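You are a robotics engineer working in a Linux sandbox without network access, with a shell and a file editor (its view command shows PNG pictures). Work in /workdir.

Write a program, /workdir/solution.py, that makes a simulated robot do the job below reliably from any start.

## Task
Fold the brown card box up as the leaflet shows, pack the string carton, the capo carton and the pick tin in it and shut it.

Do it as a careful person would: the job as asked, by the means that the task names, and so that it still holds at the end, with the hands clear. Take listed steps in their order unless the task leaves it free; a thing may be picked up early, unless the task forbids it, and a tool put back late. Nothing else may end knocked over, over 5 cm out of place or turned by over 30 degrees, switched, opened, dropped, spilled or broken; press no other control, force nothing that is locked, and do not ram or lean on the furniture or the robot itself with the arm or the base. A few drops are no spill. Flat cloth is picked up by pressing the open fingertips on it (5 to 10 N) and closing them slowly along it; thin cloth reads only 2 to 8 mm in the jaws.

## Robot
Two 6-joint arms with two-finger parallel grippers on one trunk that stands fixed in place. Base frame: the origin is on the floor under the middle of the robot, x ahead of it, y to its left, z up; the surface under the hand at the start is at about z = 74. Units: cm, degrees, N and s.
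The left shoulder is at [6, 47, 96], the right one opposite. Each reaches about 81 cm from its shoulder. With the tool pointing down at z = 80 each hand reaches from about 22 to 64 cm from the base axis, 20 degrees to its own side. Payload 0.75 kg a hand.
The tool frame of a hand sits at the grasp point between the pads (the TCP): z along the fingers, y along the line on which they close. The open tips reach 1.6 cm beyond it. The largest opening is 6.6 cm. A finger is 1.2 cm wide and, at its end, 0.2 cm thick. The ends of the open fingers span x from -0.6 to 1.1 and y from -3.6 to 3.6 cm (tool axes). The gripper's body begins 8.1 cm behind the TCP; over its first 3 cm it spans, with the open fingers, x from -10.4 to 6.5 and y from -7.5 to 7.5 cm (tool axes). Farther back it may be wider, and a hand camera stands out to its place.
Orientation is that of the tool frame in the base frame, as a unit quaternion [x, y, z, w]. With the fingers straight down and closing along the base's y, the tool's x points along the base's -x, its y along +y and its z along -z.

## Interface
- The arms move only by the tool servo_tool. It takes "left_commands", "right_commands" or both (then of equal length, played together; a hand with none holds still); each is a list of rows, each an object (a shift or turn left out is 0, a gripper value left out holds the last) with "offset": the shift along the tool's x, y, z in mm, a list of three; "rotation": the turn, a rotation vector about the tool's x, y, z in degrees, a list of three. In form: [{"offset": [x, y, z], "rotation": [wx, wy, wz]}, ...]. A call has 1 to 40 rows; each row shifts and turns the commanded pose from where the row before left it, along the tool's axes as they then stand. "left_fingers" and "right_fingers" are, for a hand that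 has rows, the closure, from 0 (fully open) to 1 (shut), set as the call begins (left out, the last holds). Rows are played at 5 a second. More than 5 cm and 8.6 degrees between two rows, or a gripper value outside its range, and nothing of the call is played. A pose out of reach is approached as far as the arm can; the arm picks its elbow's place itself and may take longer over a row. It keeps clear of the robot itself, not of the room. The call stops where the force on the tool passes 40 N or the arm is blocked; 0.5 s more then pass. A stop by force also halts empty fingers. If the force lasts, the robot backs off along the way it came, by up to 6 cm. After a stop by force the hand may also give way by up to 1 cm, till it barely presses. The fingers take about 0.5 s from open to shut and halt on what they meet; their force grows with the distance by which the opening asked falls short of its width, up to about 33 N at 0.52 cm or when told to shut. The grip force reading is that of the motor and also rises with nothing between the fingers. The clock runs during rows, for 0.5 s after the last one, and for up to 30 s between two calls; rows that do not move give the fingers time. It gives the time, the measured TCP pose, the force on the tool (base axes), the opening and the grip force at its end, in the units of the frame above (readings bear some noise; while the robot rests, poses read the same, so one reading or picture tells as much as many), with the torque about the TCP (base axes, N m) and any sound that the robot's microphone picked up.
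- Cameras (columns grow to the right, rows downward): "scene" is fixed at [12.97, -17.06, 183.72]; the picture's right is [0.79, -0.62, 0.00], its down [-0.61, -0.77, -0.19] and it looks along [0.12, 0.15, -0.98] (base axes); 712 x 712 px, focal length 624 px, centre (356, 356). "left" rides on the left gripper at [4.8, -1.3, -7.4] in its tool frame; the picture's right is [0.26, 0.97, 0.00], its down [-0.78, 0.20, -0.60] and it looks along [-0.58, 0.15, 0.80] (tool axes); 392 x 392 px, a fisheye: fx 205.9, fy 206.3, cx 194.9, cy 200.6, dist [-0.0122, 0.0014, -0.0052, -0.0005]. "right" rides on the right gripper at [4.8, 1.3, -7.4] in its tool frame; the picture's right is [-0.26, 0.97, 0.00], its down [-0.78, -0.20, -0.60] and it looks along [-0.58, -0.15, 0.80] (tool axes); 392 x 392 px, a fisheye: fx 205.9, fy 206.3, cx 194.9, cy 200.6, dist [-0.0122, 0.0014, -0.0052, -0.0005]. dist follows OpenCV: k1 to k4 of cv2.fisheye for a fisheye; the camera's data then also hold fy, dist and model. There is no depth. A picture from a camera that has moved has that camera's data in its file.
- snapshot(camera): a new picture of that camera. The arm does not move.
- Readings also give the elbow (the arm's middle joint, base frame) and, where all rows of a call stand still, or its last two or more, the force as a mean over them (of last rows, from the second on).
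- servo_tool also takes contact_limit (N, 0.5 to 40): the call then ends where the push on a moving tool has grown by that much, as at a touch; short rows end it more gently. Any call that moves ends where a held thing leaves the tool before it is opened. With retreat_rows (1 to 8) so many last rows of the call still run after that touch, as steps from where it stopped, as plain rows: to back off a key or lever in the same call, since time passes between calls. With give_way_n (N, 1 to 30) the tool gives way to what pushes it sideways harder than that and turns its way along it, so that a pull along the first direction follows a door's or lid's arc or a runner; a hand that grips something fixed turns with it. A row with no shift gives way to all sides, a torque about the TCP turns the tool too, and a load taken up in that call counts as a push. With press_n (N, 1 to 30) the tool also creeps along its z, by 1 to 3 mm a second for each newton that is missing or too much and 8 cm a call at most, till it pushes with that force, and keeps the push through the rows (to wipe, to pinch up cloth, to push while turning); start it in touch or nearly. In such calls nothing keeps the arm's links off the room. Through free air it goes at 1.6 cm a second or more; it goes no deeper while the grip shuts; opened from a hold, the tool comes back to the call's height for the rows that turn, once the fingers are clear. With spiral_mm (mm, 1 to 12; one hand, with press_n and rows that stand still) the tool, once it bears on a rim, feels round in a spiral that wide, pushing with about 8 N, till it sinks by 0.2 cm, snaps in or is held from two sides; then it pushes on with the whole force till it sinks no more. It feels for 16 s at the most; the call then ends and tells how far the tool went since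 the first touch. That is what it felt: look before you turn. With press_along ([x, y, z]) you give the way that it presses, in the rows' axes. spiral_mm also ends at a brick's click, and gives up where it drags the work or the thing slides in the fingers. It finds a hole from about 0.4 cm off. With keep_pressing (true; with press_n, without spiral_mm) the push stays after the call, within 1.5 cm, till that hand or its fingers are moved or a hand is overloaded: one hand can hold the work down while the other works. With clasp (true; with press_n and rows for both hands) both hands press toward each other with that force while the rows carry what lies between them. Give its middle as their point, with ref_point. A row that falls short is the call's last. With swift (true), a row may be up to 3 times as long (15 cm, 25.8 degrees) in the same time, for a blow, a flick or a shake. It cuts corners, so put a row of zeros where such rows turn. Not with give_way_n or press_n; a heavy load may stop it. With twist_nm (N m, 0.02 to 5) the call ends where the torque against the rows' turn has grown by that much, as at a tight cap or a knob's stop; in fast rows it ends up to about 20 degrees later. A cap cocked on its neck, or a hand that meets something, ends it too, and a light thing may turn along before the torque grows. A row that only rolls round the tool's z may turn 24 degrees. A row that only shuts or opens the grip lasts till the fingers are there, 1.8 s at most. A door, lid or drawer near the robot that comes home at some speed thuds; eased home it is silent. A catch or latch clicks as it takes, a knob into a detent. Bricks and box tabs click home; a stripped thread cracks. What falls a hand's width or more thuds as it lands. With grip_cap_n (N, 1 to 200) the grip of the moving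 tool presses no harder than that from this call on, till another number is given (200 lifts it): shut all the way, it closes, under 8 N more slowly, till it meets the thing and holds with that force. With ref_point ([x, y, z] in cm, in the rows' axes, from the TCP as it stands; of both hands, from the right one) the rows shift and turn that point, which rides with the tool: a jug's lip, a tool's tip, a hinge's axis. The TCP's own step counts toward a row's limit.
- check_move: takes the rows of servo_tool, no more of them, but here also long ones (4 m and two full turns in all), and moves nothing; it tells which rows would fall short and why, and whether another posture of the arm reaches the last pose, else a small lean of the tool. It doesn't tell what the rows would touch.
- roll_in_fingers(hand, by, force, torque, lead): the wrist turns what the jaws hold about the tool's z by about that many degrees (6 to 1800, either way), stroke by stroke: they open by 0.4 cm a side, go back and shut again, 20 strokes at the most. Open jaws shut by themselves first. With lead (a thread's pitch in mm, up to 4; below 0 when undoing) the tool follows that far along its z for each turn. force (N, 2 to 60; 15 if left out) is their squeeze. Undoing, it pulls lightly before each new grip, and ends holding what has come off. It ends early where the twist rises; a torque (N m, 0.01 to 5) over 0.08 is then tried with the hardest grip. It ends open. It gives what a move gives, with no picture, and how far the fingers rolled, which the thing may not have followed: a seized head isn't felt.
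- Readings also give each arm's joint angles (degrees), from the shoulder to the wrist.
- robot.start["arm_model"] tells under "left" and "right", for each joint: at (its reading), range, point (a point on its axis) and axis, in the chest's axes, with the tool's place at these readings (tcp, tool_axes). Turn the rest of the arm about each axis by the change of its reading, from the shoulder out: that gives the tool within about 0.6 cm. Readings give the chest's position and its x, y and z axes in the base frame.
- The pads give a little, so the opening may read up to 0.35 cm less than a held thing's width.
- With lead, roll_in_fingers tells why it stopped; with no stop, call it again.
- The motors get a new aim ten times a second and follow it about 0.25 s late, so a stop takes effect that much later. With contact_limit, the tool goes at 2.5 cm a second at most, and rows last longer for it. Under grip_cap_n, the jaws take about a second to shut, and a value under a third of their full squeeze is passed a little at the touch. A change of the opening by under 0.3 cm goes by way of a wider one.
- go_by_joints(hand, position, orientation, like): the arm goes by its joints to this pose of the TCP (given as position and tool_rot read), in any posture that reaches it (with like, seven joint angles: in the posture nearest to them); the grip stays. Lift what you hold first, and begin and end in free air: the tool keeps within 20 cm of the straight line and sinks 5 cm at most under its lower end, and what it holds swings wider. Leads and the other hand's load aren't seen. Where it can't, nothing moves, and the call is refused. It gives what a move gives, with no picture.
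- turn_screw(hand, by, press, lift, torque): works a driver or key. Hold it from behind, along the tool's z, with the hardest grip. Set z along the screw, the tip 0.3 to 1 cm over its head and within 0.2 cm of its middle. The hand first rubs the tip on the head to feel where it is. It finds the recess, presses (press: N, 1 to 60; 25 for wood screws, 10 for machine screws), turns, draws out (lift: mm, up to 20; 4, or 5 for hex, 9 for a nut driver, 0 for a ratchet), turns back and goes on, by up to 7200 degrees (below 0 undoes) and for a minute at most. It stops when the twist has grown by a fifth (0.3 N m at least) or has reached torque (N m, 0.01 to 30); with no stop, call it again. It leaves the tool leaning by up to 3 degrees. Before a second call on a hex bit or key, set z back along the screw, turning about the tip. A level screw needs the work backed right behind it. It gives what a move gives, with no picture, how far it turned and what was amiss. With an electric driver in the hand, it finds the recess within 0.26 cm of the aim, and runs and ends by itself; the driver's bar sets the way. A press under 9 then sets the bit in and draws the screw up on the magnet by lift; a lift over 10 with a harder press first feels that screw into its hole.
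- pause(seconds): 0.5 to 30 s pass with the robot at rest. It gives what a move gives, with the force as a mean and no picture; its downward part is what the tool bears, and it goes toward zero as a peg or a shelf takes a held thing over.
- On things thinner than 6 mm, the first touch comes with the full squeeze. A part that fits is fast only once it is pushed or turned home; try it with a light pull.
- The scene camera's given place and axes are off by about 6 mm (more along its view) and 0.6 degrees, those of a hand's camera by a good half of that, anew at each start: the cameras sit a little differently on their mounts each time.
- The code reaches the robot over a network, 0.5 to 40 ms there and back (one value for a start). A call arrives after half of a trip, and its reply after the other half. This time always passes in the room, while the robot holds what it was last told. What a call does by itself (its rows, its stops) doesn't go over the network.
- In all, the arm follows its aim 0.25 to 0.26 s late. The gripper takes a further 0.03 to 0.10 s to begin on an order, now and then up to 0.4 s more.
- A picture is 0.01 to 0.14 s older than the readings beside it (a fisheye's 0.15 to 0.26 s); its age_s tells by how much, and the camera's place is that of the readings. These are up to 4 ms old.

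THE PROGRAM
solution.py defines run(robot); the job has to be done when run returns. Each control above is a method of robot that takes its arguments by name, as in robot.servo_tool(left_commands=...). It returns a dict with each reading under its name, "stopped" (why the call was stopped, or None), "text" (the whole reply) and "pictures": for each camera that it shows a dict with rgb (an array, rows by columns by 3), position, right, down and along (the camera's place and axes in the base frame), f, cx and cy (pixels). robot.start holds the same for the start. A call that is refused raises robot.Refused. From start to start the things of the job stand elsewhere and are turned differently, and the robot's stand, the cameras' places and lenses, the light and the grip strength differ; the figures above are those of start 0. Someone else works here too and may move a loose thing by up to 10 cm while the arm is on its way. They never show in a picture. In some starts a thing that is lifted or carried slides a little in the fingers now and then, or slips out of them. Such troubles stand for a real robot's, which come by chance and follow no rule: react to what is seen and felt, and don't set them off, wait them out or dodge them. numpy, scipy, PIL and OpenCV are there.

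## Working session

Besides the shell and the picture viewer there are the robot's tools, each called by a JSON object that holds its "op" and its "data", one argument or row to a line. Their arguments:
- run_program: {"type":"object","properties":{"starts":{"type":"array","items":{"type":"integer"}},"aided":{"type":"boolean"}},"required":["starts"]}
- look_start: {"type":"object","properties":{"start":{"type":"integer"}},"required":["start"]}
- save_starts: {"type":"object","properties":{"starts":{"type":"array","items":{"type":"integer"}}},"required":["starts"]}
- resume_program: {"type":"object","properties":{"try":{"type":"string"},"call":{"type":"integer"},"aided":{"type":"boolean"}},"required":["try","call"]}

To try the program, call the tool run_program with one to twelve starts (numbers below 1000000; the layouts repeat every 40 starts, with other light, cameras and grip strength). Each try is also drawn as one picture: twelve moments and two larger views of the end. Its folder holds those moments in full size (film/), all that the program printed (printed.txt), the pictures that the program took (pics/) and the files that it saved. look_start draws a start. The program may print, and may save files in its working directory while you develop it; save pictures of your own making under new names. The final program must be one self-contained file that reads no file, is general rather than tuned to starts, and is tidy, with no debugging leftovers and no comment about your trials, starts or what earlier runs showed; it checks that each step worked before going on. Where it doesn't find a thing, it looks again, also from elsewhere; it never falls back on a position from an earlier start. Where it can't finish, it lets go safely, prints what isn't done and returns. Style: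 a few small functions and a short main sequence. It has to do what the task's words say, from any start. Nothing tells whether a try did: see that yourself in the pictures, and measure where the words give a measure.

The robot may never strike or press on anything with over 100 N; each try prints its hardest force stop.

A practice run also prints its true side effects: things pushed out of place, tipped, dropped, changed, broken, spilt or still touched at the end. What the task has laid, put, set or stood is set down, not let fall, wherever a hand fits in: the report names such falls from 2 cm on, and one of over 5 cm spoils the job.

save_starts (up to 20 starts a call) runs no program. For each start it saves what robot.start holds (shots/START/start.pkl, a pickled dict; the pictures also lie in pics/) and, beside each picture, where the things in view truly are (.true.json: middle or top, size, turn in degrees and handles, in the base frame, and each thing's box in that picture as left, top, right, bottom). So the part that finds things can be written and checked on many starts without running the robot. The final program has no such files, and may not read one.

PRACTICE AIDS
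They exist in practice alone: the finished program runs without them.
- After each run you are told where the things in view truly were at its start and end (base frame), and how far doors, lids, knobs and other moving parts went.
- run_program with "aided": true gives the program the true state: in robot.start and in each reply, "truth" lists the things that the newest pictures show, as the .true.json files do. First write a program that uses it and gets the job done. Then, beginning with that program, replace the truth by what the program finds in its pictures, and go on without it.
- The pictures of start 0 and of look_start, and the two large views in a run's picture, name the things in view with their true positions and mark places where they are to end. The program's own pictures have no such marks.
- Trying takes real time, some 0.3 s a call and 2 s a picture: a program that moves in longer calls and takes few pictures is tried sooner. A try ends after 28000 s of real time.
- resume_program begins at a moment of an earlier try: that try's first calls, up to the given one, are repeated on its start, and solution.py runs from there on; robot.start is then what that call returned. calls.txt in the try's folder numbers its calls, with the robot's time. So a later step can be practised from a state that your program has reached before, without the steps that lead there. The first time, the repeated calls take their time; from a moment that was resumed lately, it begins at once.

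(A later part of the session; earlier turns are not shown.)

```bash
cd /workdir && cat src/a_kin.py src/b_see.py
```

```text
"""Folds a mailer box up from its flat blank, packs two cartons and a tin in it and shuts it. Units: cm, degrees, N."""
from contextlib import suppress

import cv2
import numpy as np
from scipy.optimize import least_squares
from scipy.spatial.transform import Rotation as Rot

TABLE = 74.0
CARD = 0.28
JAW = 3.3
TIP = np.array([0.5, 0.0, 1.6])
UP = np.array([0.0, 0.0, 1.0])
SIGN = {"left": 1.0, "right": -1.0}


class Snag(Exception):
    """A step went wrong and may be tried again."""


class Slip(Snag):
    """What the jaws held has left them."""


class Unfinished(Exception):
    """A step can't be done."""


def expect(condition, otherwise):
    if not condition:
        raise Snag(otherwise)


# ---------------------------------------------------------------- geometry

def cs(angle):
    return np.cos(np.radians(angle)), np.sin(np.radians(angle))


def turn(vector):
    return cv2.Rodrigues(np.radians(np.asarray(vector, float)))[0]


def rotvec(R):
    return Rot.from_matrix(R).as_rotvec(degrees=True)


def ry(angle):
    return turn([0, angle, 0])


def rz(angle):
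    return turn([0, 0, angle])


def heading(v):
    return np.degrees(np.arctan2(v[1], v[0]))


def unit(v):
    return v / (np.linalg.norm(v, axis=-1, keepdims=True) + 1e-12)


def dot(a, b):
    return np.sum(a * b, axis=-1)


def frame(R=np.eye(3), origin=(0, 0, 0)):
    T = np.eye(4)
    T[:3, :3], T[:3, 3] = R, origin
    return T


def apply(T, points):
    return np.asarray(points, float) @ T[:3, :3].T + T[:3, 3]


def shifted(T, v):
    return frame(T[:3, :3], T[:3, 3] + v)


def nudge(v):
    return frame(turn(v[:3]), v[3:])


def gap(A, B):
    return np.linalg.norm(A[:3, 3] - B[:3, 3]), np.linalg.norm(rotvec(B[:3, :3] @ A[:3, :3].T))


def near(A, B, distance, angle):
    return np.less(gap(A, B), (distance, angle)).all()


def slid(T, v):
    """The frame T moved along the table by (x, y, yaw)."""
    return frame(rz(v[2]) @ T[:3, :3], T[:3, 3] + [v[0], v[1], 0])


def slide(A, B):
    return np.array([*(B - A)[:2, 3], heading(B[:3, :3] @ A[0, :3])])


# ---------------------------------------------------------------- the arms

SAG = np.array([0, 0.13, 0.27, 0, 0, 0])
DRAG = np.array([0.22, 0.18, 0.3, 0.15, 0.17, 0.25])
DRAG_PER_LOAD = np.array([0, 0.075, 0.045, 0, 0, 0])
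GIVE = np.array([0.75, 0.26, 0.22, 1.0, 0.42, 1.3])


def shoulder(side):
    return np.array([6, 47 * SIGN[side], 96])


def forward(side, q):
    s = SIGN[side]
    base = rz(-s * q[0])
    R = base @ ry(q[1] + q[2]) @ rz(-s * q[3]) @ ry(q[4]) @ rz(-s * q[5])
    wrist = base @ (ry(q[1]) @ [6, 0, 30] + ry(q[1] + q[2]) @ [0, 0, 30])
    return frame(R, shoulder(side) + wrist + 20 * R[:, 2])


def inverse(side, T):
    s, w = SIGN[side], T[:3, 3] - 20 * T[:3, 2] - shoulder(side)
    d, upper = np.linalg.norm(w), np.hypot(6, 30)
    a = np.degrees(np.arccos(np.clip((upper ** 2 + d * d - 900) / (2 * upper * d), -1, 1)))
    b = np.degrees(np.arccos(np.clip((900 + d * d - upper ** 2) / (60 * d), -1, 1)))
    lean = heading([w[2], np.hypot(w[0], w[1])])
    q2 = lean - a - heading([30, 6])
    M = (rz(heading(w)) @ ry(lean + b)).T @ T[:3, :3]
    return np.array([-s * heading(w), q2, lean + b - q2, -s * heading(M[:, 2]),
                     np.degrees(np.arccos(np.clip(M[2, 2], -1, 1))), -s * heading([-M[2, 0], M[2, 1]])])


def jacobian(side, q):
    T, moved = forward(side, q), [forward(side, q + step) for step in 0.01 * np.eye(6)]
    return np.array([[*(U - T)[:3, 3], *rotvec(U[:3, :3] @ T[:3, :3].T)] for U in moved]).T / 0.01


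def load(side, q):
    upper, fore = (ry(q[1]) @ [6, 0, 30])[0], 30 * cs(q[1] + q[2])[1]
    outer = 6.4 * (rz(SIGN[side] * q[0]) @ forward(side, q)[:3, 2])[0] + 1.15 * fore
    return np.array([0, outer + 2 * upper, outer, 0, 0, 0]) / 10


def attitude(side, T):
    """The tool's tilt from upright and its turn about the vertical, within the wrist's range."""
    tilt = unit(np.cross(-UP, T[:3, 2])) * np.degrees(np.arccos(np.clip(-T[2, 2], -1, 1)))
    return np.array([*tilt[:2], SIGN[side] * ((SIGN[side] * heading(turn(-tilt) @ T[:3, 0]) + 35) % 360 - 35)])


def between(side, A, B, u):
    a = (1 - u) * attitude(side, A) + u * attitude(side, B)
    return frame(turn([*a[:2], 0]) @ rz(a[2]) @ turn([180, 0, 0]), (1 - u) * A[:3, 3] + u * B[:3, 3])


def hand(B, point, facing=(1, 0), lean=(0, 0), finger=(0, 0)):
    """The tool's pose that puts the fingertips' middle, or the tip that is `finger` off it, at a point of frame B."""
    M = B[:3, :3] @ turn([-lean[1], lean[0], 0])
    x, z = M @ [*facing, 0], -M[:, 2]
    R = np.column_stack([x, np.cross(z, x), z])
    return frame(R, apply(B, point) - M @ [*finger, 0] - R @ TIP)


def read_pose(reading, side):
    return frame(Rot.from_quat(reading[side + "_tool_rot"]).as_matrix(), reading[side + "_position"])


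def camera_pose(cam):
    axes = np.column_stack([cam["right"], cam["down"], cam["along"]])
    return frame(Rot.from_matrix(axes).as_matrix(), cam["position"])


class Arm:
    """Turns true poses and wanted pushes into rows, allowing for the joints' offsets, sag, friction and give."""

    def __init__(self, side, reading):
        self.side, self.offset, self.shift = side, np.zeros(6), np.zeros(3)
        self.mount = self.drawn_mount = np.linalg.inv(read_pose(reading, side)) @ camera_pose(reading["pictures"][side])
        self.read(reading)
        self.restart()

    def read(self, reading):
        self.joints = inverse(self.side, read_pose(reading, self.side))
        self.width, self.squeeze = reading[self.side + "_gripper_width"], reading[self.side + "_finger_force"]

    @property
    def pose(self):
        return self.true_pose(self.joints)

    def true_pose(self, q):
        return shifted(forward(self.side, q + self.offset), self.shift)

    def joints_for(self, T):
        return inverse(self.side, shifted(T, -self.shift)) - self.offset

    def own(self, x, y, z, facing=180, lean=(0, 0)):
        """A pose given for the left arm, mirrored for the right."""
        return hand(frame(np.diag([1, SIGN[self.side], 1])), (x, y, z), cs(facing), lean)

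    @property
    def home(self):
        return self.own(30, 27, 98)

    def restart(self):
        self.way, self.trim, self.push = np.zeros(6), np.zeros(6), np.zeros(3)
        self.lead = -SAG * load(self.side, self.joints)
        self.guess_command()

    def guess_command(self):
        self.command = forward(self.side, self.joints + self.lead)
        self.stay()

    def stay(self):
        self.aim, self.goal = self.pose, self.joints

    def step(self, aim, push):
        q = self.joints_for(aim)
        self.way = np.clip(self.way + (q - self.goal) / 0.1, -1, 1)
        self.aim, self.goal, self.push = aim, q, push
        weight, J = load(self.side, q), jacobian(self.side, q)
        torque = 0.573 * J[:3].T @ push + J[3:].T @ np.cross(aim[:3, :3] @ TIP, push) / 100
        self.lead = (DRAG + DRAG_PER_LOAD * np.abs(weight)) * self.way - SAG * weight + GIVE * torque + self.trim
        D = np.linalg.inv(self.command) @ forward(self.side, q + self.lead)
        v = np.r_[rotvec(D[:3, :3]), D[:3, 3]]
        v /= max(1, np.linalg.norm(v[:3]) / 8.4, np.linalg.norm(v[3:]) / 4.9)
        self.command = self.command @ nudge(v)
        return {"offset": list(10 * v[3:]), "rotation": list(v[:3])}


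class Rig:
    """Both arms and the three cameras."""

    def __init__(self, robot):
        self.robot, self.heard, self.pictures = robot, "", {}
        self.arms = [Arm(side, robot.start) for side in SIGN]
        self.scene_pose = camera_pose(robot.start["pictures"]["scene"])

    def take(self, reading):
        self.heard, self.pictures = self.heard + reading["text"], {}
        for arm in self.arms:
            arm.read(reading)

    def picture(self, arm=None):
        name = arm.side if arm else "scene"
        if name not in self.pictures:
            cam = self.robot.snapshot(camera=name)["pictures"][name]
            self.pictures[name] = Picture(cam, arm.pose @ arm.mount if arm else self.scene_pose)
        return self.pictures[name]

    def play(self, rows, **options):
        fell_short = False
        for i in range(0, max(map(len, rows.values())), 40):
            reading = self.robot.servo_tool(**{arm.side + "_commands": r[i:i + 40] for arm, r in rows.items()}, **options)
            self.take(reading)
            if reading["stopped"]:
                for arm in rows:
                    arm.restart()
                raise (Slip if "left the tool" in reading["stopped"] else Snag)(reading["stopped"])
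            fell_short = fell_short or "out of reach" in reading["text"]
        if fell_short:
            close = all(near(arm.pose, arm.aim, 1, 4) for arm in rows)
            for arm in rows:
                arm.guess_command()
            expect(close, "a pose is out of reach")

    def move(self, paths, pace=3.0, wait=0.0, jaws=None, **options):
        """Plays each arm's poses, or (pose, push) pairs, in step. pace: cm a row; wait: s; jaws: each arm's opening."""
        paths = {arm: [w if isinstance(w, tuple) else (w, np.zeros(3)) for w in path] for arm, path in paths.items()}
        rows = {arm: [] for arm in paths}
        for i in range(max(map(len, paths.values()))):
            legs = {arm: (arm.aim, arm.push, *path[min(i, len(path) - 1)]) for arm, path in paths.items()}
            n = 1 + int(max(max(gap(A, B)[0] / pace, np.linalg.norm(G - F) / 4,
                                np.linalg.norm(attitude(arm.side, A) - attitude(arm.side, B)) / min(6.5, 5 * pace))
                            for arm, (A, F, B, G) in legs.items()))
            for arm, (A, F, B, G) in legs.items():
                rows[arm] += [arm.step(between(arm.side, A, B, j / n), F + (G - F) * j / n) for j in range(1, n + 1)]
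        for arm, width in (jaws or {}).items():
            options[arm.side + "_fingers"] = float(np.clip(1 - width / (2 * JAW), 0, 1))
        self.play({arm: r + [{}] * round(5 * wait) for arm, r in rows.items()}, **options)

    def grip(self, arm, width, force=20, wait=1.0):
        self.move({arm: [(arm.aim, arm.push)]}, wait=wait, jaws={arm: width}, grip_cap_n=force)

    def travel(self, goals, height=8, **options):
        """Goes to each arm's goal with the fingertips at least so high over the table on the way."""
        def over(T):
            return shifted(T, max(0, TABLE + height + JAW * abs(T[2, 1]) - apply(T, TIP)[2]) * UP)
        self.move({arm: [over(arm.aim), over(T), T] for arm, T in goals.items()}, **options)

    def swing(self, arm, aim):
        """Goes by the joints, after which the robot's commanded pose is known exactly."""
        q = arm.joints_for(aim)
        command = forward(arm.side, q - SAG * load(arm.side, q))
        self.take(self.robot.go_by_joints(hand=arm.side, position=list(command[:3, 3]),
                                          orientation=list(Rot.from_matrix(command[:3, :3]).as_quat())))
        arm.restart()
        arm.command, arm.aim, arm.goal = command, aim, q

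    def settle(self, arm, within=0.12):
        for _ in range(3):
            if near(arm.pose, arm.aim, within, 5 * within):
                break
            arm.trim = arm.trim + np.clip(0.8 * (arm.goal - arm.joints), -1, 1)
            arm.goal = arm.joints
            self.play({arm: [arm.step(arm.aim, arm.push), {}]})

    def press(self, goals, force):
        self.move({arm: [(T, -3 * UP)] for arm, T in goals.items()}, pace=0.4, wait=0.2)
        for arm in goals:
            arm.stay()
        self.move({arm: [(arm.aim, -force * UP)] for arm in goals})

    def rise(self, *arms, by=2):
        for arm in arms:
            arm.stay()
        self.move({arm: [shifted(arm.aim, min(by, 2) * UP), shifted(arm.aim, by * UP)] for arm in arms}, pace=1.5)


# ---------------------------------------------------------------- seeing

class Picture:
    def __init__(self, cam, pose):
        self.cam, self.pose, self.tinted = cam, pose, {}
        self.rgb = cv2.GaussianBlur(cam["rgb"].astype(np.float32), (0, 0), 0.7)
        self.fisheye = cam.get("model") == "fisheye"

    @property
    def eye(self):
        return self.pose[:3, 3]

    def pixels(self, points):
        cam, (x, y, z) = self.cam, np.moveaxis(apply(np.linalg.inv(self.pose), points), -1, 0)
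        if self.fisheye:
            r = np.hypot(x, y) + 1e-9
            t = np.minimum(np.arctan2(r, z), 1.4)
            scale = t * np.polyval([*cam["dist"][::-1], 1], t * t) / r
        else:
            scale = 1 / np.maximum(z, 1)
        return np.stack([cam["cx"] + cam["f"] * scale * x, cam["cy"] + cam.get("fy", cam["f"]) * scale * y], -1)

    def shows(self, points):
        uv, size = self.pixels(points), np.array(self.rgb.shape[1::-1])
        inside = ((uv > 3) & (uv < size - 4)).all(-1)
        return inside & (np.linalg.norm(uv / size - 0.5, axis=-1) < 0.53) if self.fisheye else inside

    def sample(self, tint, points):
        if tint not in self.tinted:
            self.tinted[tint] = np.float32(tint(*np.moveaxis(self.rgb, -1, 0)))
        return cv2.remap(self.tinted[tint], np.float32(self.pixels(points)), None, cv2.INTER_LINEAR)


def grid(x, y, z):
    return np.stack(np.meshgrid(x, y, [z], indexing="ij"), -1)[:, :, 0]


class Thing:
    """Hinged slabs on the table. parts: name -> (parent, point on the hinge, hinge axis, convex outline)."""

    def __init__(self, parts, thickness, tint):
        self.parts, self.half, self.tint = parts, thickness / 2, tint
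        self.pose, self.angles = frame(origin=(38, 0, TABLE + self.half)), dict.fromkeys(parts, 0.0)
        self.bounds, rim = [], []
        for i, (*_, outline) in enumerate(parts.values()):
            corners = np.pad(np.array(outline, float), ((0, 0), (0, 1)))
            sides = np.roll(corners, -1, 0) - corners
            normals = unit(np.cross(sides, UP))
            normals *= np.sign(dot(normals, corners - corners.mean(0)))[:, None]
            self.bounds.append((normals, dot(normals, corners)))
            for corner, side, normal in zip(corners, sides, normals):
                n = int(np.linalg.norm(side) / 0.5)
                rim += [(i, corner + side * (k + 0.5) / n, normal) for k in range(n)]
        self.part, self.rim, self.normals = map(np.array, zip(*rim))

    def frames(self, **angles):
        """Each part's frame, with the hinges at their known angles or at those given."""
        F, angles = {None: self.pose}, {**self.angles, **angles}
        for name, (parent, point, axis, _) in self.parts.items():
            R, pivot = turn(angles[name] * np.array([*axis, 0])), np.array([*point, 0])
            F[name] = F[parent] @ frame(R, pivot - R @ pivot)
        return {name: F[name] for name in self.parts}

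    def placed(self, part, local):
        T = np.array(list(self.frames().values()))[part]
        return dot(T[:, :3, :3], local[:, None]) + T[:, :3, 3]

    def silhouette(self, eye):
        """The rim points that stand against the table as seen from the eye: part, own place, place, outward way."""
        F = np.array(list(self.frames().values()))
        R, middle = F[self.part, :3, :3], self.placed(self.part, self.rim)
        normal, up, view = dot(R, self.normals[:, None]), R[:, :, 2], eye - middle
        face = -self.half * np.sign(dot(view, normal) * dot(view, up))[:, None]
        points = middle + face * up
        out = unit(np.cross(eye - points, np.cross(up, normal)))
        out *= np.sign(dot(out, 0.5 * normal + face * up))[:, None]
        clear = np.ones(len(points), bool)
        for G, (normals, limits) in zip(np.linalg.inv(F), self.bounds):
            for beside in (0.05, 0.55):
                start, ray = apply(G, eye), (points + beside * out - eye) @ G[:3, :3].T
                hit = start - ray * (start[2] / ray[:, 2:])
                clear &= (hit @ normals.T > limits).any(1) | (start[2] * ray[:, 2] > 0)
        return self.part[clear], (self.rim + face * UP)[clear], points[clear], out[clear]


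def steps_down(picture, thing, reach):
    """Looks across the silhouette for the strongest step down of the thing's tint, within so many pixels."""
    part, local, points, out = thing.silhouette(picture.eye)
    pixel = out * np.linalg.norm(points - picture.eye, axis=1, keepdims=True) / picture.cam["f"]
    offsets = np.arange(-reach, reach + 0.1, 0.25)
    profile = picture.sample(thing.tint, points[:, None] + pixel[:, None] * offsets[:, None])
    drop = profile[:, :-8] - profile[:, 8:]
    edge = points + pixel * offsets[4:-4][drop.argmax(1), None]
    planes = unit(np.cross(np.cross(points - picture.eye, out), edge - picture.eye)) @ picture.pose[:3, :3]
    shown = picture.shows(points) & picture.shows(edge)
    return drop.max(1)[shown], (part[shown], local[shown], planes[shown])


def find_edges(picture, thing, reach):
    drop, edges = steps_down(picture, thing, reach if picture.fisheye else max(3, reach / 2))
    return [e[drop > 15] for e in edges]


def misfit(picture, thing, edges):
    """How many pixels each rim point lies off the plane through the camera and the edge that was found for it."""
    part, local, planes = edges
    return picture.cam["f"] * dot(planes, unit(apply(np.linalg.inv(picture.pose), thing.placed(part, local))))


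def fit(thing, pictures, change, spread, reaches=(16, 8, 4, 3)):
    """Finds the change, of about the given spread, that lays the silhouette on the edges. Gives those that agree."""
    def errors(v):
        change(v)
        return np.concatenate([misfit(picture, thing, e) for picture, e in zip(pictures, edges)] + [v / spread])
    v = np.zeros(len(spread))
    for reach in reaches:
        edges = [find_edges(picture, thing, reach) for picture in pictures]
        v = least_squares(errors, v, loss="cauchy", f_scale=reach / 6, xtol=1e-3, ftol=1e-4).x
        change(v)
    return [[e[np.abs(misfit(picture, thing, found)) < 1] for e in found] for picture, found in zip(pictures, edges)]


def fit_thing(thing, pictures, hinges=()):
    """Refines the thing's place and these hinges' angles; gives the number of edges that agree."""
    pose, angles = thing.pose, thing.angles

    def change(v):
        thing.pose = slid(pose, v)
        thing.angles = {**angles, **{name: angles[name] + a for name, a in zip(hinges, v[3:])}}
    return sum(len(part) for part, *_ in fit(thing, pictures, change, np.array([0.5, 0.5, 1.5] + [2.0] * len(hinges))))


def fit_camera(thing, picture, spread=(10, 1)):
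    pose = picture.pose

    def change(v):
        picture.pose = pose @ nudge(v)
    return fit(thing, [picture], change, np.repeat(spread, 3), (20, 12, 6, 4, 3))[0]


def search(thing, picture, radius, yaws, cell=0.5):
    """Moves the thing to where its silhouette best matches the picture, within a radius and among these turns."""
    start, size, n = thing.pose, int((np.abs(thing.rim).max() + 4) / cell), int(radius / cell)
    span = cell * np.arange(-size - n, size + n + 1)
    table = grid(start[0, 3] + span, start[1, 3] + span, TABLE)
    slope = np.stack(np.gradient(cv2.GaussianBlur(picture.sample(thing.tint, table), (0, 0), 1.2), cell), -1)
    slope *= (cv2.erode(np.uint8(picture.shows(table)), np.ones((7, 7))) / (np.linalg.norm(slope, axis=-1) + 8))[..., None]
    found = []
    for yaw in yaws:
        thing.pose = slid(start, (0, 0, yaw))
        *_, points, out = thing.silhouette(picture.eye)
        cast = picture.eye + (points - picture.eye) * (TABLE - picture.eye[2]) / (points[:, 2:] - picture.eye[2])
        at = np.round((cast - start[:3, 3])[:, :2] / cell).astype(int)
        kept = np.abs(at).max(1) <= size
        template = np.zeros((2 * size + 1, 2 * size + 1, 2), np.float32)
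        np.add.at(template, tuple(at[kept].T + size), -unit(out[kept, :2]))
        score = cv2.matchTemplate(np.float32(slope), template, cv2.TM_CCORR)
        found.append((score.max(), *cell * (np.array(np.unravel_index(score.argmax(), score.shape)) - n), yaw))
    thing.pose = slid(start, max(found)[1:])


def support(thing, pictures):
    return sum(np.sum(np.tanh(steps_down(picture, thing, 3)[0] / 30) - 0.3) for picture in pictures)


# ---------------------------------------------------------------- the things

def mirrored(points):
    return list(points) + [(-x, y) for x, y in points[::-1]]


def blank_panels():
    """The flat blank: x across it, toward the robot once it is placed, and y toward the lid."""
    panels = {"base": (None, (0, 0), (1, 0), mirrored([(9.65, -8.65), (9.65, 8.65)])),
              "front": ("base", (-5, -8.65), (-1, 0), mirrored([(9.78, -13.97), (9.78, -8.65)])),
              "top": ("front", (0, -13.97), (-1, 0), mirrored([(9.38, -14.62), (9.38, -13.97)])),
              "inner": ("top", (-5, -14.62), (-1, 0), mirrored([(9.1, -19.87), (9.38, -14.62)])),
              "back": ("base", (0, 8.65), (1, 0), mirrored([(9.78, 8.65), (9.78, 13.96)])),
              "lid": ("back", (0, 13.96), (1, 0), mirrored([(9.2, 13.96), (9.2, 30.26)])),
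              "flap": ("lid", (0, 30.26), (1, 0), mirrored([(8.8, 30.26), (7.6, 34.75)]))}
    side = [(9.65, -8.31), (15, -8.31), (15, 8.31), (9.65, 8.31)]
    ear = [(10.02, 8.31), (14.82, 8.31), (14.82, 12.35), (13.85, 14.3), (10.02, 14.3)]
    wing = [(9.2, 14.6), (10.8, 15.3), (12.05, 16.55), (13.05, 18.1), (13.78, 19.7), (13.78, 27.8), (9.2, 29.65)]
    for s, where in ((1, "near"), (-1, "far")):
        panels[f"{where} side"] = ("base", (9.65 * s, -5.5), (0, -s), [(x * s, y) for x, y in side])
        panels[f"{where} wing"] = ("lid", (9.2 * s, 25.5), (0, -s), [(x * s, y) for x, y in wing])
        for e, end in ((-1, "front"), (1, "back")):
            panels[f"{where} {end} ear"] = (f"{where} side", (9.65 * s, 8.31 * e), (e, 0), [(x * s, y * e) for x, y in ear])
    return panels


def brown(r, g, b):
    return 1.25 * r - b


def vivid(r, g, b):
    top = np.maximum(np.maximum(r, g), b)
    return 100 * np.log(2 * top - np.minimum(np.minimum(r, g), b) + 30)


def purple(r, g, b):
    return (b > 1.3 * g + 10) & (r > 1.08 * g)


def green(r, g, b):
    return (g > 1.25 * r + 8) & (g > 0.95 * b)


def red(r, g, b):
    return (r > 1.5 * g + 15) & (r > 1.5 * b) & (g < 1.35 * b + 10)


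class Item(Thing):
    """A thing to pack, gripped across its own y. spot: its place in the box."""

    def __init__(self, name, colour, outline, spot):
        super().__init__({name: (None, (0, 0), (1, 0), outline)}, 1.7, vivid)
        self.name, self.colour, self.spot = name, colour, spot
        self.length, self.width = np.ptp(outline, axis=0)
        self.round = self.length - self.width < 0.5

    @property
    def place(self):
        return self.pose[:3, 3]

    def patches(self, picture, cell=0.5):
        """Places on the table that show the thing's colour, the strongest first."""
        table = grid(np.arange(18, 78, cell), np.arange(-68, 68, cell), TABLE + self.half)
        share = picture.sample(self.colour, table) * picture.shows(table)
        blob = cv2.GaussianBlur(share, (0, 0), 1.5 / cell) - cv2.GaussianBlur(share, (0, 0), 4 / cell)
        peaks = (blob == cv2.dilate(blob, np.ones((15, 15)))) & (blob > 0.02)
        return table[peaks][np.argsort(-blob[peaks])[:3]]

    def locate(self, picture):
        """Looks for the thing's shape where its colour shows."""
        known = self.pose
        for place in self.patches(picture):
            self.pose = frame(origin=place)
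            search(self, picture, 3.5, [0] if self.round else range(0, 180, 6), cell=0.3)
            if fit_thing(self, [picture]) > 0.55 * len(self.rim):
                return True
        self.pose = known
        return False


def goods():
    return [Item("string carton", purple, mirrored([(4.75, -2.5), (4.75, 2.5)]), (3.0, 3.0)),
            Item("capo carton", green, mirrored([(4.25, -2.0), (4.25, 2.0)]), (3.0, -3.1)),
            Item("pick tin", red, [2.6 * np.array(cs(a)) for a in range(0, 360, 15)], (-5.2, 0))]
```

```bash
cd /workdir && head -c 29000 src/c_job.py
```

```text
# ---------------------------------------------------------------- keeping track

STATIONS = {"close": (34.7, 3, 174), "middle": (38.7, 1.8, 174), "turned": (38, 0.5, 186)}


class Job(Rig):
    """The rig and what it knows of the things. lead is the arm at the box's front, rear the one at its lid."""

    def __init__(self, robot):
        super().__init__(robot)
        self.box, self.goods = Thing(blank_panels(), CARD, brown), goods()
        self.lead, self.rear = self.arms

    def station(self, name):
        x, y, yaw = STATIONS[name]
        return frame(np.diag([1, SIGN[self.lead.side], 1])) @ frame(rz(yaw), (x, y, TABLE + CARD / 2))

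    def other(self, arm):
        return self.rear if arm is self.lead else self.lead

    def at(self, x, y, z, lean=0, facing=(1, 0), finger=0):
        """A pose in the box's frame; the hand leans toward the lid."""
        return hand(self.box.pose, (x, y, z), facing, (0, lean), (0, finger))

    def withdraw(self, **options):
        away = {arm: arm.home for arm in self.arms if not near(arm.aim, arm.home, 1, 3)}
        if away:
            self.travel(away, pace=4, **options)


def locate_box(box, pictures, hinges):
    """Tries the box's known place, and wherever else in its surroundings a picture seems to show it."""
    pose, angles = box.pose, box.angles
    best = (fit_thing(box, pictures, hinges), box.pose, box.angles)
    for picture in pictures:
        box.pose, box.angles = pose, angles
        search(box, picture, 13, range(-30, 31, 3))
        if not near(box.pose, best[1], 1.2, 4):
            count = fit_thing(box, pictures, hinges)
            if count > 1.2 * best[0]:
                best = (count, box.pose, box.angles)
    count, box.pose, box.angles = best
    return count


def look(job, arm, states=({},)):
    """Finds the box anew, and takes over the hinge angles, of those offered, that the pictures bear out best."""
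    def score(state):
        box.angles = {**seen, **state}
        return support(box, pictures)
    box, pictures = job.box, [job.picture(), job.picture(arm)]
    pose, angles = box.pose, box.angles
    hinges = [name for name, angle in angles.items() if angle or name in states[0]]
    count, seen = locate_box(box, pictures, hinges), box.angles
    if states[0]:
        box.angles = {**seen, **max(states, key=score)}
        count = fit_thing(box, pictures, hinges)
    if count < 60:
        box.pose, box.angles = pose, angles
        raise Snag("the box isn't seen")
    box.angles = {**angles, **{name: box.angles[name] for name in states[0]}}


def confirm(job, arm):
    """Refines the box's place just before a hand touches it."""
    pose = job.box.pose
    look(job, arm)
    expect(near(job.box.pose, pose, 1.5, 5), "the box has moved")


def span(arm, point):
    return np.linalg.norm((point - shoulder(arm.side))[:2])


def strain(arm, point):
    """How far a point lies outside the part of the table on which the arm works well upright."""
    return max(0, 31 - point[0], 25 - span(arm, point), span(arm, point) - 55)


def easiest(arm, poses, rows):
    spots = [(x, y, CARD / 2) for y in rows for x in (0, 3, -3, 6, -6)]
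    return min(spots, key=lambda spot: sum(strain(arm, apply(T, spot)) for T in poses))


# ---------------------------------------------------------------- calibrating on the flat blank

VIEWS = [(31, 12, 92, 180, (0, 0)), (36, 24, 86, 110, (0, 0)), (38, 12, 88, 70, (0, 25)), (42, 12, 90, 10, (10, 0)),
         (36, -2, 90, 100, (0, 25)), (36, -4, 90, 250, (0, 10)), (38, 8, 88, 200, (0, -22)), (32, 4, 86, 170, (-15, 15))]


def find_blank(job):
    box = job.box
    for arm in (None, *job.arms):
        box.pose, picture = job.station("middle"), job.picture(arm)
        search(box, picture, 26, range(0, 360, 3))
        if len(fit_camera(box, picture)[0]) > 120:
            box.pose = box.pose @ np.diag([-np.sign(box.pose[0, 0]), 1, 1, 1])
            job.lead, job.rear = job.arms if box.pose[1, 1] < 0 else job.arms[::-1]
            return
    raise Snag("the flat box isn't seen")


def gather_views(job, arm):
    box, known, views = job.box, job.box.pose, []
    for view in VIEWS:
        job.move({arm: [arm.own(*view)]}, pace=4.5, wait=0.4)
        picture = job.picture(arm)
        search(box, picture, 6, range(-9, 10, 3))
        picture.pose, box.pose = known @ np.linalg.inv(box.pose) @ picture.pose, known
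        views.append((arm.joints, picture, fit_camera(box, picture)))
    job.withdraw()
    return [view for view in views if len(view[2][0]) >= 100]


def gather_touches(job, arm):
    touches = []
    for row in (-17, -5, 5) if arm is job.lead else (5, 17, 27):
        spot = easiest(arm, [job.box.pose], [row])
        if strain(arm, apply(job.box.pose, spot)) < 1:
            job.travel({arm: job.at(*spot[:2], 1.5)}, height=4, jaws={arm: 0})
            job.move({arm: [(job.at(*spot[:2], -0.15), -4 * UP)]}, pace=0.5, wait=0.2)
            touches.append(arm.joints)
    job.withdraw()
    return touches


def solve_arms(box, pose, views, touches):
    """Fits each arm's joint offsets, shoulder and camera mount, and the blank's place, to views of it and touches on it."""
    def errors(v):
        box.pose, out = slid(pose, v), [v[:3]]
        for arm, w in zip(views, v[3:].reshape(-1, 15)):
            arm.offset, arm.shift, arm.mount = w[:6], w[6:9], arm.drawn_mount @ nudge(w[9:])
            for q, picture, edges in views[arm]:
                picture.pose = arm.true_pose(q) @ arm.mount
                out.append(misfit(picture, box, edges) / 4)
            out.append([(apply(arm.true_pose(q), TIP)[2] - TABLE - CARD) / 0.04 for q in touches.get(arm, ())])
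            out.append(w / np.repeat([2.5, 2.5, 0.3, 0.5, 0.5], 3))
        return np.concatenate(out)
    errors(least_squares(errors, np.zeros(3 + 15 * len(views)), loss="soft_l1", xtol=1e-4, ftol=1e-5).x)
    for arm in views:
        arm.aim = arm.true_pose(arm.goal)


def aim_scene_camera(job, picture):
    fit_camera(job.box, picture)
    job.scene_pose = picture.pose


def calibrate(job):
    """Learns where the hands and the cameras truly are."""
    for arm in job.arms:
        job.swing(arm, arm.home)
    find_blank(job)
    box, pose, scene = job.box, job.box.pose, job.picture()
    aim_scene_camera(job, scene)
    views = {arm: gather_views(job, arm) for arm in job.arms}
    locate_box(box, [job.picture()], ())
    expect(near(box.pose, pose, 0.3, 1), "the box was moved")
    expect(min(map(len, views.values())) >= 4, "the hands' cameras don't see the box well")
    solve_arms(box, pose, views, {})
    solve_arms(box, pose, views, {arm: gather_touches(job, arm) for arm in job.arms})
    aim_scene_camera(job, scene)


# ---------------------------------------------------------------- moving things about

def drag(job, paths, force):
    """Slides pressed fingertips along their paths, with what lies under them. The one that goes farther presses harder."""
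    ways = {arm: apply(path[-1], TIP) - apply(arm.aim, TIP) for arm, path in paths.items()}
    longest = max(map(np.linalg.norm, ways.values()))
    pushes = {arm: force * (0.3 + 0.7 * np.linalg.norm(way) / longest) * (0.45 * unit(way) - UP) for arm, way in ways.items()}
    job.move({arm: [(T, pushes[arm]) for T in (arm.aim, *path)] for arm, path in paths.items()}, pace=0.7)


def slide_box(job, goal):
    box = job.box
    pins = {arm: job.at(*easiest(arm, (box.pose, goal), rows))
            for arm, rows in ((job.lead, [-4.5]), (job.rear, [26, 22, 17]))}
    job.travel({arm: shifted(T, UP) for arm, T in pins.items()}, jaws=dict.fromkeys(pins, 0))
    confirm(job, job.lead)
    job.press(pins, 6)
    for _ in range(3):
        moves = [slid(box.pose, u / 5 * slide(box.pose, goal)) @ np.linalg.inv(box.pose) for u in range(1, 6)]
        drag(job, {arm: [M @ arm.aim for M in moves] for arm in pins}, 13)
        box.pose = goal
        look(job, job.lead)
        if near(box.pose, goal, 0.5, 1.5) or not near(box.pose, goal, 2, 6):
            break
    job.rise(*pins)


def shift_box(job, station):
    """Slides the box under two fingertips to where both hands reach the next fold."""
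    job.withdraw()
    look(job, job.lead)
    for _ in range(4):
        if near(job.box.pose, job.station(station), 1.0, 2.5):
            return job.withdraw()
        slide_box(job, job.station(station))
    raise Snag("the box can't be slid into reach")


LOOKOUTS = [(30, 27, 98), (32, 46, 96), (44, 34, 96), (36, 12, 98)]


def find(job, item):
    """Looks for a thing from one place after another; gives the arm that is nearer to it."""
    for view in LOOKOUTS:
        if not all(near(arm.aim, arm.own(*view), 1, 3) for arm in job.arms):
            job.travel({arm: arm.own(*view) for arm in job.arms}, jaws=dict.fromkeys(job.arms, 2 * JAW))
        if any(item.locate(job.picture(arm)) for arm in (None, *job.arms)):
            return min(job.arms, key=lambda arm: span(arm, item.place))
    raise Snag(f"the {item.name} isn't seen")


def tug(job, arm, item):
    """Draws a thing that lies too far off or too close in to where the hand can stand upright over it."""
    places = grid(np.arange(33, 60), np.arange(-45, 46), TABLE + item.half).reshape(-1, 3)
    goal = min((p for p in places if 28 < span(arm, p) < 52), key=lambda p: np.linalg.norm(p - item.place))
    lean = 28 * unit(goal - item.place)[:2]
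    job.travel({arm: hand(frame(), item.place + 6 * UP, (-1, 0), lean)}, jaws={arm: 2 * JAW})
    item.locate(job.picture(arm))
    T = hand(frame(), item.place + item.half * UP, (-1, 0), lean)
    job.move({arm: [shifted(T, UP)]}, wait=0.6, jaws={arm: 0})
    job.press({arm: T}, 5)
    drag(job, {arm: [shifted(arm.aim, goal - item.place)]}, 5)
    job.rise(arm)
    item.pose = frame(item.pose[:3, :3], goal)


GRIP_HEIGHT = 0.5


def grasp(arm, item):
    yaw = 180 if item.round else (heading(item.pose[:, 0]) - 90) % 180 + 90
    return hand(frame(), (*item.place[:2], TABLE + GRIP_HEIGHT), cs(yaw))


def pick(job, arm, item):
    if span(arm, item.place) > 57 or span(arm, item.place) < 23 or item.place[0] < 28:
        tug(job, arm, item)
    job.travel({arm: shifted(grasp(arm, item), 8 * UP)}, jaws={arm: 2 * JAW}, wait=0.2)
    expect(item.locate(job.picture(arm)), f"the {item.name} isn't under the hand")
    job.travel({arm: shifted(grasp(arm, item), 2.5 * UP)}, height=6)
    job.settle(arm)
    job.move({arm: [grasp(arm, item)]}, pace=1.2)
    job.grip(arm, 0, 18, wait=1.2)
    expect(abs(arm.width - item.width + 0.15) < 0.5, f"the {item.name} isn't in the hand")


def put(job, arm, item, T, height):
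    job.travel({arm: shifted(T, (height - 1) * UP)}, height=height)
    job.settle(arm, 0.3)
    job.move({arm: [T]}, pace=1.0, wait=0.4)
    expect(arm.width > item.width - 0.7, f"the {item.name} slipped from the hand")
    job.grip(arm, arm.width + 0.9, wait=0.6)
    job.rise(arm, by=9)


def clearance(job, points):
    """How far these points stay from what the blank and the hand at its front will sweep."""
    start, first, middle = job.box.pose, job.station("close"), job.station("middle")
    poses = [slid(start, u * slide(start, first)) for u in np.linspace(0, 1, 6)] + [middle, job.station("turned")]
    areas = [apply(T, job.box.rim) for T in poses] + [apply(middle, grid([-9, -1], [-37, -20], 0).reshape(-1, 3))]
    hulls = [cv2.convexHull(np.float32(area[:, :2])) for area in areas]
    return min(-cv2.pointPolygonTest(hull, tuple(point[:2]), True) for hull in hulls for point in points)


def free_place(job, arm, item):
    def cost(place):
        crowd = sum(max(0, 10 - np.linalg.norm((place - other.place)[:2])) for other in job.goods if other is not item)
        tight = max(0, 2.5 - clearance(job, place + item.rim[::4]))
        return np.linalg.norm(place - item.place) + 20 * (crowd + tight + strain(arm, place))
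    return min((np.array([x, y * SIGN[arm.side], TABLE + item.half])
                for x in range(33, 58, 2) for y in (33, 37, 41, 45) if x < 48 or y > 40), key=cost)


def make_room(job):
    """Sets aside whatever lies where the box will be folded."""
    look(job, job.lead)
    arms = [find(job, item) for item in job.goods]
    for arm, item in zip(arms, job.goods):
        if clearance(job, apply(item.pose, item.rim[::4])) < 1.5:
            job.withdraw()
            pick(job, arm, item)
            place = free_place(job, arm, item)
            put(job, arm, item, hand(frame(), (*place[:2], TABLE + GRIP_HEIGHT), (-1, 0)), 3.5)
            item.pose = frame(origin=place)


def pack(job, item):
    """Lays a thing in the box."""
    shift_box(job, "turned")
    arm = find(job, item)
    x, y = item.spot[0], item.spot[1] or (-3 if arm is job.lead else 3)
    pick(job, arm, item)
    put(job, arm, item, job.at(x, y, CARD / 2 + GRIP_HEIGHT), 7.5)
    item.pose = frame(origin=apply(job.box.pose, (x, y, item.half)))
    expect(any(np.linalg.norm(p - item.place) < 3 for p in item.patches(job.picture(arm))), f"the {item.name} isn't in the box")


# ---------------------------------------------------------------- folding

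def crease(box, name):
    """A frame on a flat panel's crease, with x pointing out along the panel, and the panel's length."""
    _, point, axis, outline = box.parts[name]
    H = frame(rz(heading(axis) + 90), (*point, 0))
    return box.pose @ H, ((np.array(outline) - point) @ H[:2, 0]).max()


def stance(arm, H, u, h, roll=0, finger=0, tilt=0):
    """The jaws across the crease H, with the point `finger` out from their middle at (u, h), rolled inward."""
    way = np.sign(H[:2, 1] @ [-1, SIGN[arm.side]])
    return hand(H, (u, 0, h), (0, way), (-roll, way * tilt), (finger, 0))


def hold(job, arm, spot, lean, force=18, facing=(1, 0)):
    """Pins the card down with shut fingertips."""
    T = job.at(*spot, lean, facing)
    job.travel({arm: shifted(T, UP)}, jaws={arm: 0})
    job.settle(arm, 0.25)
    job.press({arm: T}, force)


def pinch_rim(job, arm, name):
    """Pinches a flat panel between its rim and a fingertip pressed on the card just behind its crease."""
    H, length = crease(job.box, name)
    job.travel({arm: stance(arm, H, length / 2, 7)}, jaws={arm: 2 * JAW}, wait=0.2)
    confirm(job, arm)
    H, length = crease(job.box, name)
    T = stance(arm, H, -0.55, CARD / 2, -np.degrees(0.17 / length), -length / 2 - 0.6)
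    job.move({arm: [shifted(T, 0.8 * UP)]}, pace=1.5, jaws={arm: length + 1.2})
    job.settle(arm)
    job.press({arm: T}, 8)
    job.grip(arm, length - 0.15, 14)
    arm.stay()


def prise(job, arm, name):
    """Rolls the pinched panel up about the pressed fingertip, so that it stays lifted enough for a finger."""
    for _ in range(3):
        pinch_rim(job, arm, name)
        (H, length), half = crease(job.box, name), arm.width / 2
        u, _, h = apply(np.linalg.inv(H) @ arm.pose, TIP) + [-half, 0, 0.08]
        path = [(stance(arm, H, u, h, roll, -half), -18 * UP - 5 * H[:3, 0])
                for roll in (-np.degrees(0.31 / length), *np.linspace(0, 37, 6))]
        job.move({arm: path[:1]}, wait=0.2)
        with suppress(Slip):
            job.move({arm: path[:1] * 2 + path}, pace=0.8, wait=3, jaws={arm: length - 1.2}, grip_cap_n=14)
        held = arm.squeeze > 2
        job.move({arm: [(arm.aim, -3 * UP)]}, jaws={arm: arm.width + 0.6})
        job.rise(arm, by=4)
        job.box.angles[name] = 18 if held else 8
        if held:
            return
    raise Snag(f"the {name} can't be lifted")


def push_over(job, arm, name, angle, tilt):
    """Pushes a lifted panel round its crease with the outer finger and holds it there till the card has set."""
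    def at(a, back=0, force=0.028):
        (c, s), r = cs(a), length - 1.1
        if a < 90:
            u, h = (length - 0.25) * c + CARD / 2 * s, max(0.6, length * s - 1.1 - 0.3 * c)
        else:
            u, h = r * c + CARD / 2 * s, r * s - CARD / 2 * c
        return stance(arm, H, u + back, h, 0, JAW, tilt), force * a * H[:3, :3] @ [-s, 0, c]
    (H, length), trim = crease(job.box, name), arm.trim
    job.move({arm: [at(0, 0.8)]}, pace=1.5)
    job.move({arm: [at(a) for a in (0, 15, 25, 35, *range(45, int(angle), 15), angle)]}, pace=0.7, wait=0.4)
    job.settle(arm)
    job.move({arm: [(arm.aim, arm.push)]}, wait=4)
    arm.trim = trim
    job.move({arm: [at(a, 0, 0) for a in range(int(angle), 90, -15)] + [at(90, 2.5, 0)]}, pace=1.5)
    job.rise(arm, by=4)


FOLDS = {  # station, the holding fingertips' spot and lean, the pushing hand's tilt, least and wanted angle
    "far side": ("close", (2, 5.5), 25, 25, 82, 88),
    "near side": ("middle", (-2, 5.5), 25, 25, 82, 88),
    "far wing": ("middle", (3, 16.5), -38, 25, 88, 93),
    "near wing": ("turned", (5, 16.5), -38, 25, 88, 93),
    "flap": ("turned", (5, 16.5), -38, 0, 55, 66)}
KEEPS = 0.585


def fold_up(job, name):
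    """Folds a side, a wing or the flap so far over that it springs back to the wanted angle."""
    station, spot, lean, tilt, least, wanted = FOLDS[name]
    box, arm = job.box, job.lead if "side" in name else job.rear
    shift_box(job, station)
    angle = wanted / KEEPS
    for _ in range(3):
        if box.angles[name] < 13:
            prise(job, arm, name)
        H, length = crease(box, name)
        job.travel({arm: stance(arm, H, length + 0.8, 8, 0, JAW, tilt)}, jaws={arm: 2 * JAW})
        hold(job, job.other(arm), (*spot, CARD / 2), lean)
        confirm(job, arm)
        push_over(job, arm, name, angle, tilt)
        box.angles.update({name: wanted}, **{ear: -17 for ear, part in box.parts.items() if part[0] == name})
        gauge(job, arm, name)
        if box.angles[name] >= least:
            return
        if box.angles[name] > 0.75 * wanted:
            angle = min(168, angle + (wanted - box.angles[name]) / KEEPS)
    raise Snag(f"the {name} doesn't stay up")


def gauge(job, arm, name):
    """Measures a panel's angle from above the panel that it hangs on."""
    job.rise(job.other(arm))
    row = -4 if arm is job.lead else 26
    job.travel({arm: job.at(0, row, 12, 0, (0, np.sign(row))), job.other(arm): job.other(arm).home}, wait=0.2)
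    look(job, arm, [{name: a} for a in range(0, 112, 4)])


def ear_grip(box, name, angle):
    s, e = np.sign(box.parts[name][3][0])
    upright = frame(np.array([[0, 0, s], [e, 0, 0], [0, 1, 0]]), (*box.parts[name][1], 0))
    return hand(box.frames(**{name: angle})[name] @ upright, (4.3, 0, 3.2), (-s, 0), (-8, 0))


def turn_ear(job, arm, name):
    """Grips an ear from above and turns it about its crease."""
    def card_held():
        expect(0.06 < arm.width < 0.6, f"the {name} isn't in the jaws")
    box, start = job.box, max(0, job.box.angles[name])
    job.travel({arm: shifted(ear_grip(box, name, start), 5 * UP)}, jaws={arm: 2 * JAW}, wait=0.2)
    confirm(job, arm)
    job.move({arm: [ear_grip(box, name, start)]}, pace=1.5)
    job.settle(arm)
    job.grip(arm, 0, 20)
    card_held()
    job.move({arm: [ear_grip(box, name, a) for a in np.linspace(start, 152, 11)]}, pace=1.5, wait=6)
    card_held()
    job.move({arm: [ear_grip(box, name, a) for a in (135, 120, 105, 90)]}, pace=1.5)
    job.grip(arm, 2.5, wait=0.4)
    job.rise(arm, by=5)
    box.angles[name] = 88


def fold_ears(job, end):
    """Turns both ears at one end of the box inward."""
    shift_box(job, "middle")
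    if end == "front":
        arm, spot, lean = job.lead, (0, 17.5, CARD / 2), 12
    else:
        arm, spot, lean = job.rear, (0, -17, CARD / 2), -12
    hold(job, job.other(arm), spot, lean, 12)
    for name in (f"far {end} ear", f"near {end} ear"):
        if job.box.angles[name] < 80:
            turn_ear(job, arm, name)
    job.rise(job.other(arm))


def roll_over_ears(job, arm):
    """Scoops the front wall up, rolls its inner half over the ears and clamps the two halves together."""
    def at(u, h, lean, finger=0, push=(0, 0)):
        return stance(arm, H, u, h, -lean, finger), H[:3, :3] @ [push[0], 0, push[1]]
    H, _ = crease(job.box, "front")
    job.move({arm: [at(13, 3, 20), at(13, 0.5, 45)]}, pace=2, jaws={arm: 0})
    arc = [at(r * cs(a)[0], r * cs(a)[1], 45, 0, (-2 * cs(a)[1], 2 * cs(a)[0]))
           for r, a in ((10.3, 12), (9.7, 28), (9.0, 45), (8.6, 65))]
    job.move({arm: [at(10.8, 0.4, 45), *arc, at(3.7, 7.9, 60, 0, (-2, 0))]}, pace=0.8)
    for width in (2.5, 5):
        job.move({arm: [at(3.7, 7.9, 60, -width / 2, (-2, 0))]}, pace=2, jaws={arm: width})
    job.move({arm: [at(3, 4.1, 60, 2.5, (-2, 0)), at(0.45, 4.2, 60, 2.5, (-3, 0))]}, pace=0.8, wait=1)
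    for lean, h in ((45, 4.2), (30, 4.1), (18, 3.8), (10, 3.2), (5, 2.2)):
        job.move({arm: [at(0.4, h, lean, 2.5, (-3, -2))]}, pace=0.8)
    job.move({arm: [at(0.4, 0.6, 0, 2.5, (-2, -4))]}, pace=0.8)
    for width in (4, 3, 2):
        job.move({arm: [at(0.3, 0.6, 0, width / 2, (-2, -2))]}, jaws={arm: width}, grip_cap_n=25)
    job.move({arm: [at(0.3, 0.6, 0, 0.45, (-2, 0))]}, wait=1, jaws={arm: 0})
    expect(0.5 < arm.width < 1.5, "the front wall isn't in the jaws")
    arm.stay()
    job.move({arm: [(arm.aim, -2 * UP)]}, wait=0.4, jaws={arm: 0}, grip_cap_n=9)


def press_tabs_home(job, arm):
    def top(y, z):
        return job.at(7, y, z, 25, (0, 1))
    job.rise(arm, by=7)
    job.move({arm: [top(0.4, 9), top(-8.2, 6.8)]}, pace=2)
    job.settle(arm)
    for force in (3, 8, 14, 20):
        job.move({arm: [(top(-8.2, 5.5), -force * UP)]}, pace=0.4, wait=0.4)
    job.rise(arm)
    job.move({arm: [top(0.4, 10), arm.home]})


LOCKED = {"front": 90, "top": 80, "inner": 100}


def close_front(job):
    """Raises the front wall and rolls it over till its tabs click into the floor."""
    box, lead = job.box, job.lead
    shift_box(job, "middle")
    look(job, lead, [{"front": a, "top": 0.8 * a, "inner": inner + 0.8 * a} for a in range(0, 60, 5) for inner in (0, 18)])
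    if box.angles["front"] < 10 and box.angles["inner"] < 13:
        prise(job, lead, "inner")
    job.travel({lead: stance(lead, crease(box, "front")[0], 13, 8)}, jaws={lead: 2 * JAW})
    hold(job, job.rear, (0, 4.5, CARD / 2), 28)
    confirm(job, lead)
    job.heard = ""
    roll_over_ears(job, lead)
    press_tabs_home(job, job.rear)
    job.grip(lead, 3, wait=0.6)
    job.rise(lead, by=7)
    job.withdraw()
    box.angles.update(LOCKED)
    look(job, lead, [LOCKED] + [{"front": a, "top": 45, "inner": 60} for a in range(40, 75, 5)])
    expect("click" in job.heard and box.angles["front"] > 80, "the front wall's tabs aren't locked")


# ---------------------------------------------------------------- the lid

LID_STATES = [{"back": back, "lid": lid} for back in range(0, 70, 6) for lid in range(0, back + 13, 6)]


def lift_by_wing(job, arm):
    def wing(back, up=0):
        return hand(job.box.frames(back=back, lid=back / 6)["lid"], (9.2, 24, 2.2 + up), (0, 1), (0, 35))
    job.travel({arm: wing(0, 4)}, jaws={arm: 4})
    job.settle(arm)
    job.move({arm: [wing(0)]}, pace=1.5)
    job.grip(arm, 0, 15)
    expect(0.06 < arm.width < 0.6, "the lid's wing isn't in the jaws")
    job.move({arm: [wing(a) for a in range(5, 61, 5)]}, pace=1.5, wait=3)
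    job.move({arm: [wing(a) for a in (50, 40, 30, 22)]}, pace=2)
    job.grip(arm, 2.5, wait=0.4)
    job.move({arm: [wing(22, 6), job.at(0, 36, 18, 30)]})


def raise_lid(job):
    """Lifts the lid by a wing and then pushes it over from behind, so that the back wall and the lid stay up."""
    def behind(back, lid, along):
        return job.at(*apply(np.linalg.inv(box.pose) @ box.frames(back=back, lid=lid)["lid"], (0, 13.96 + along, -0.3)), 50)
    box, rear = job.box, job.rear
    job.withdraw()
    look(job, job.lead, LID_STATES)
    hold(job, job.lead, (0, -8.45, 5.5), -35, 8, (0, -1))
    confirm(job, rear)
    if box.angles["back"] < 18:
        lift_by_wing(job, rear)
    job.move({rear: [job.at(0, 38, 14, 35), job.at(0, 34, 1.2, 50)]}, jaws={rear: 0})
    job.move({rear: [behind(*w) for w in ((3, 1, 14.5), (20, 10, 14.5), (35, 22, 14), (50, 35, 11), (62, 48, 8),
                                          (75, 58, 6), (84, 65, 6))]}, pace=1, wait=4)
    job.move({rear: [job.at(0, 15, 9, 50), job.at(0, 24, 12, 50)]}, pace=2)
    job.rise(job.lead, by=0.7)
    job.move({job.lead: [job.at(0, -14, 9, -35, (0, -1))]})
    job.withdraw()
    box.angles.update(back=50, lid=38)
    look(job, job.lead, LID_STATES)
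    expect(box.angles["back"] > 38, "the lid doesn't stay up")


def tuck_flap(job):
    """One hand brings the lid down with both fingertips while the other steers the flap in behind the front wall."""
    def over(y, z=7.0, force=0):
        return job.at(0, y, z, 42, finger=-2.8), -force * UP

    def ahead(y, z, force=0):
        return job.at(0, y, z, -55), force * job.box.pose[:3, 1]
    lead, rear = job.lead, job.rear
    job.move({lead: [ahead(-14, 9), ahead(-11, 2.5)], rear: [over(24, 12), over(14)]}, jaws={lead: 0, rear: 5.6})
    confirm(job, lead)
    job.move({lead: [ahead(-9, 2.5)]}, pace=1)
    job.move({rear: [over(7), over(4.5, 7, 1.5)]}, pace=1)
    job.settle(rear)
    job.move({lead: [ahead(-13, 3.5), ahead(-13.5, 9.2)]})
    for point in ((-9.3, 9.2), (-8, 8.8, 2), (-7, 8.5, 3), (-6.2, 8.4, 3)):
        job.move({lead: [ahead(*point)]}, pace=1)
    for z, point in ((6.6, (-6.5, 7.3, 3)), (6.15, (-7.1, 6.3, 3))):
        job.move({rear: [over(4.4, z, 2)], lead: [ahead(*point)]}, pace=0.7)
    job.move({lead: [ahead(-11, 8)]}, pace=1)
    job.move({lead: [ahead(-11, 11), job.at(0, -6, 11, -35)]})
    for z, force in ((7, 1), (6, 2), (5.45, 3), (5.45, 7)):
        job.move({lead: [(job.at(0, -6, z, -35), -force * UP)]}, pace=0.5)
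    job.move({rear: [over(8, 9)]}, wait=6)


SHUT = {"back": 88, "lid": 92}


def shut_lid(job):
    """Shuts the lid with its wings and flap inside the walls."""
    job.withdraw()
    look(job, job.lead, LID_STATES)
    tuck_flap(job)
    job.rise(job.lead, by=6)
    job.withdraw(wait=3)
    job.box.angles.update(SHUT)
    look(job, job.lead, [SHUT] + [{"back": back, "lid": lid} for back in range(46, 89, 6) for lid in range(44, 81, 6)])
    expect(job.box.angles["back"] + job.box.angles["lid"] > 174, "the lid doesn't stay shut")


# ---------------------------------------------------------------- the whole job

def back_off(job):
    """Opens the jaws a little and draws both hands out the way their fingers point."""
    for arm in job.arms:
        arm.stay()
        with suppress(Snag):
            job.grip(arm, arm.width + 1.2, wait=0.6)
        for _ in range(5):
            if apply(arm.pose, TIP)[2] < TABLE + 9:
                arm.stay()
                with suppress(Snag):
                    job.move({arm: [shifted(arm.aim, 2 * (UP - arm.aim[:3, 2]))]}, pace=1.5)
    for arm in job.arms:
        with suppress(Snag):
            job.travel({arm: arm.home})
        with suppress(job.robot.Refused):
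            job.swing(arm, arm.home)


def attempt(job, step, *args):
    for _ in range(5):
        try:
            return step(job, *args)
        except (Snag, job.robot.Refused) as snag:
            trouble = snag
            back_off(job)
    raise Unfinished(trouble)


def plan(job):
    return [(calibrate,), (make_room,),
            (fold_up, "far side"), (fold_up, "near side"), (fold_ears, "front"), (fold_ears, "back"), (close_front,),
            (fold_up, "far wing"), (fold_up, "near wing"), (fold_up, "flap"),
            *((pack, item) for item in job.goods), (raise_lid,), (shut_lid,)]


def run(robot):
    job = Job(robot)
    try:
        for step in plan(job):
            attempt(job, *step)
    except Unfinished as trouble:
        print(f"The box isn't packed and shut: {trouble}.")
```

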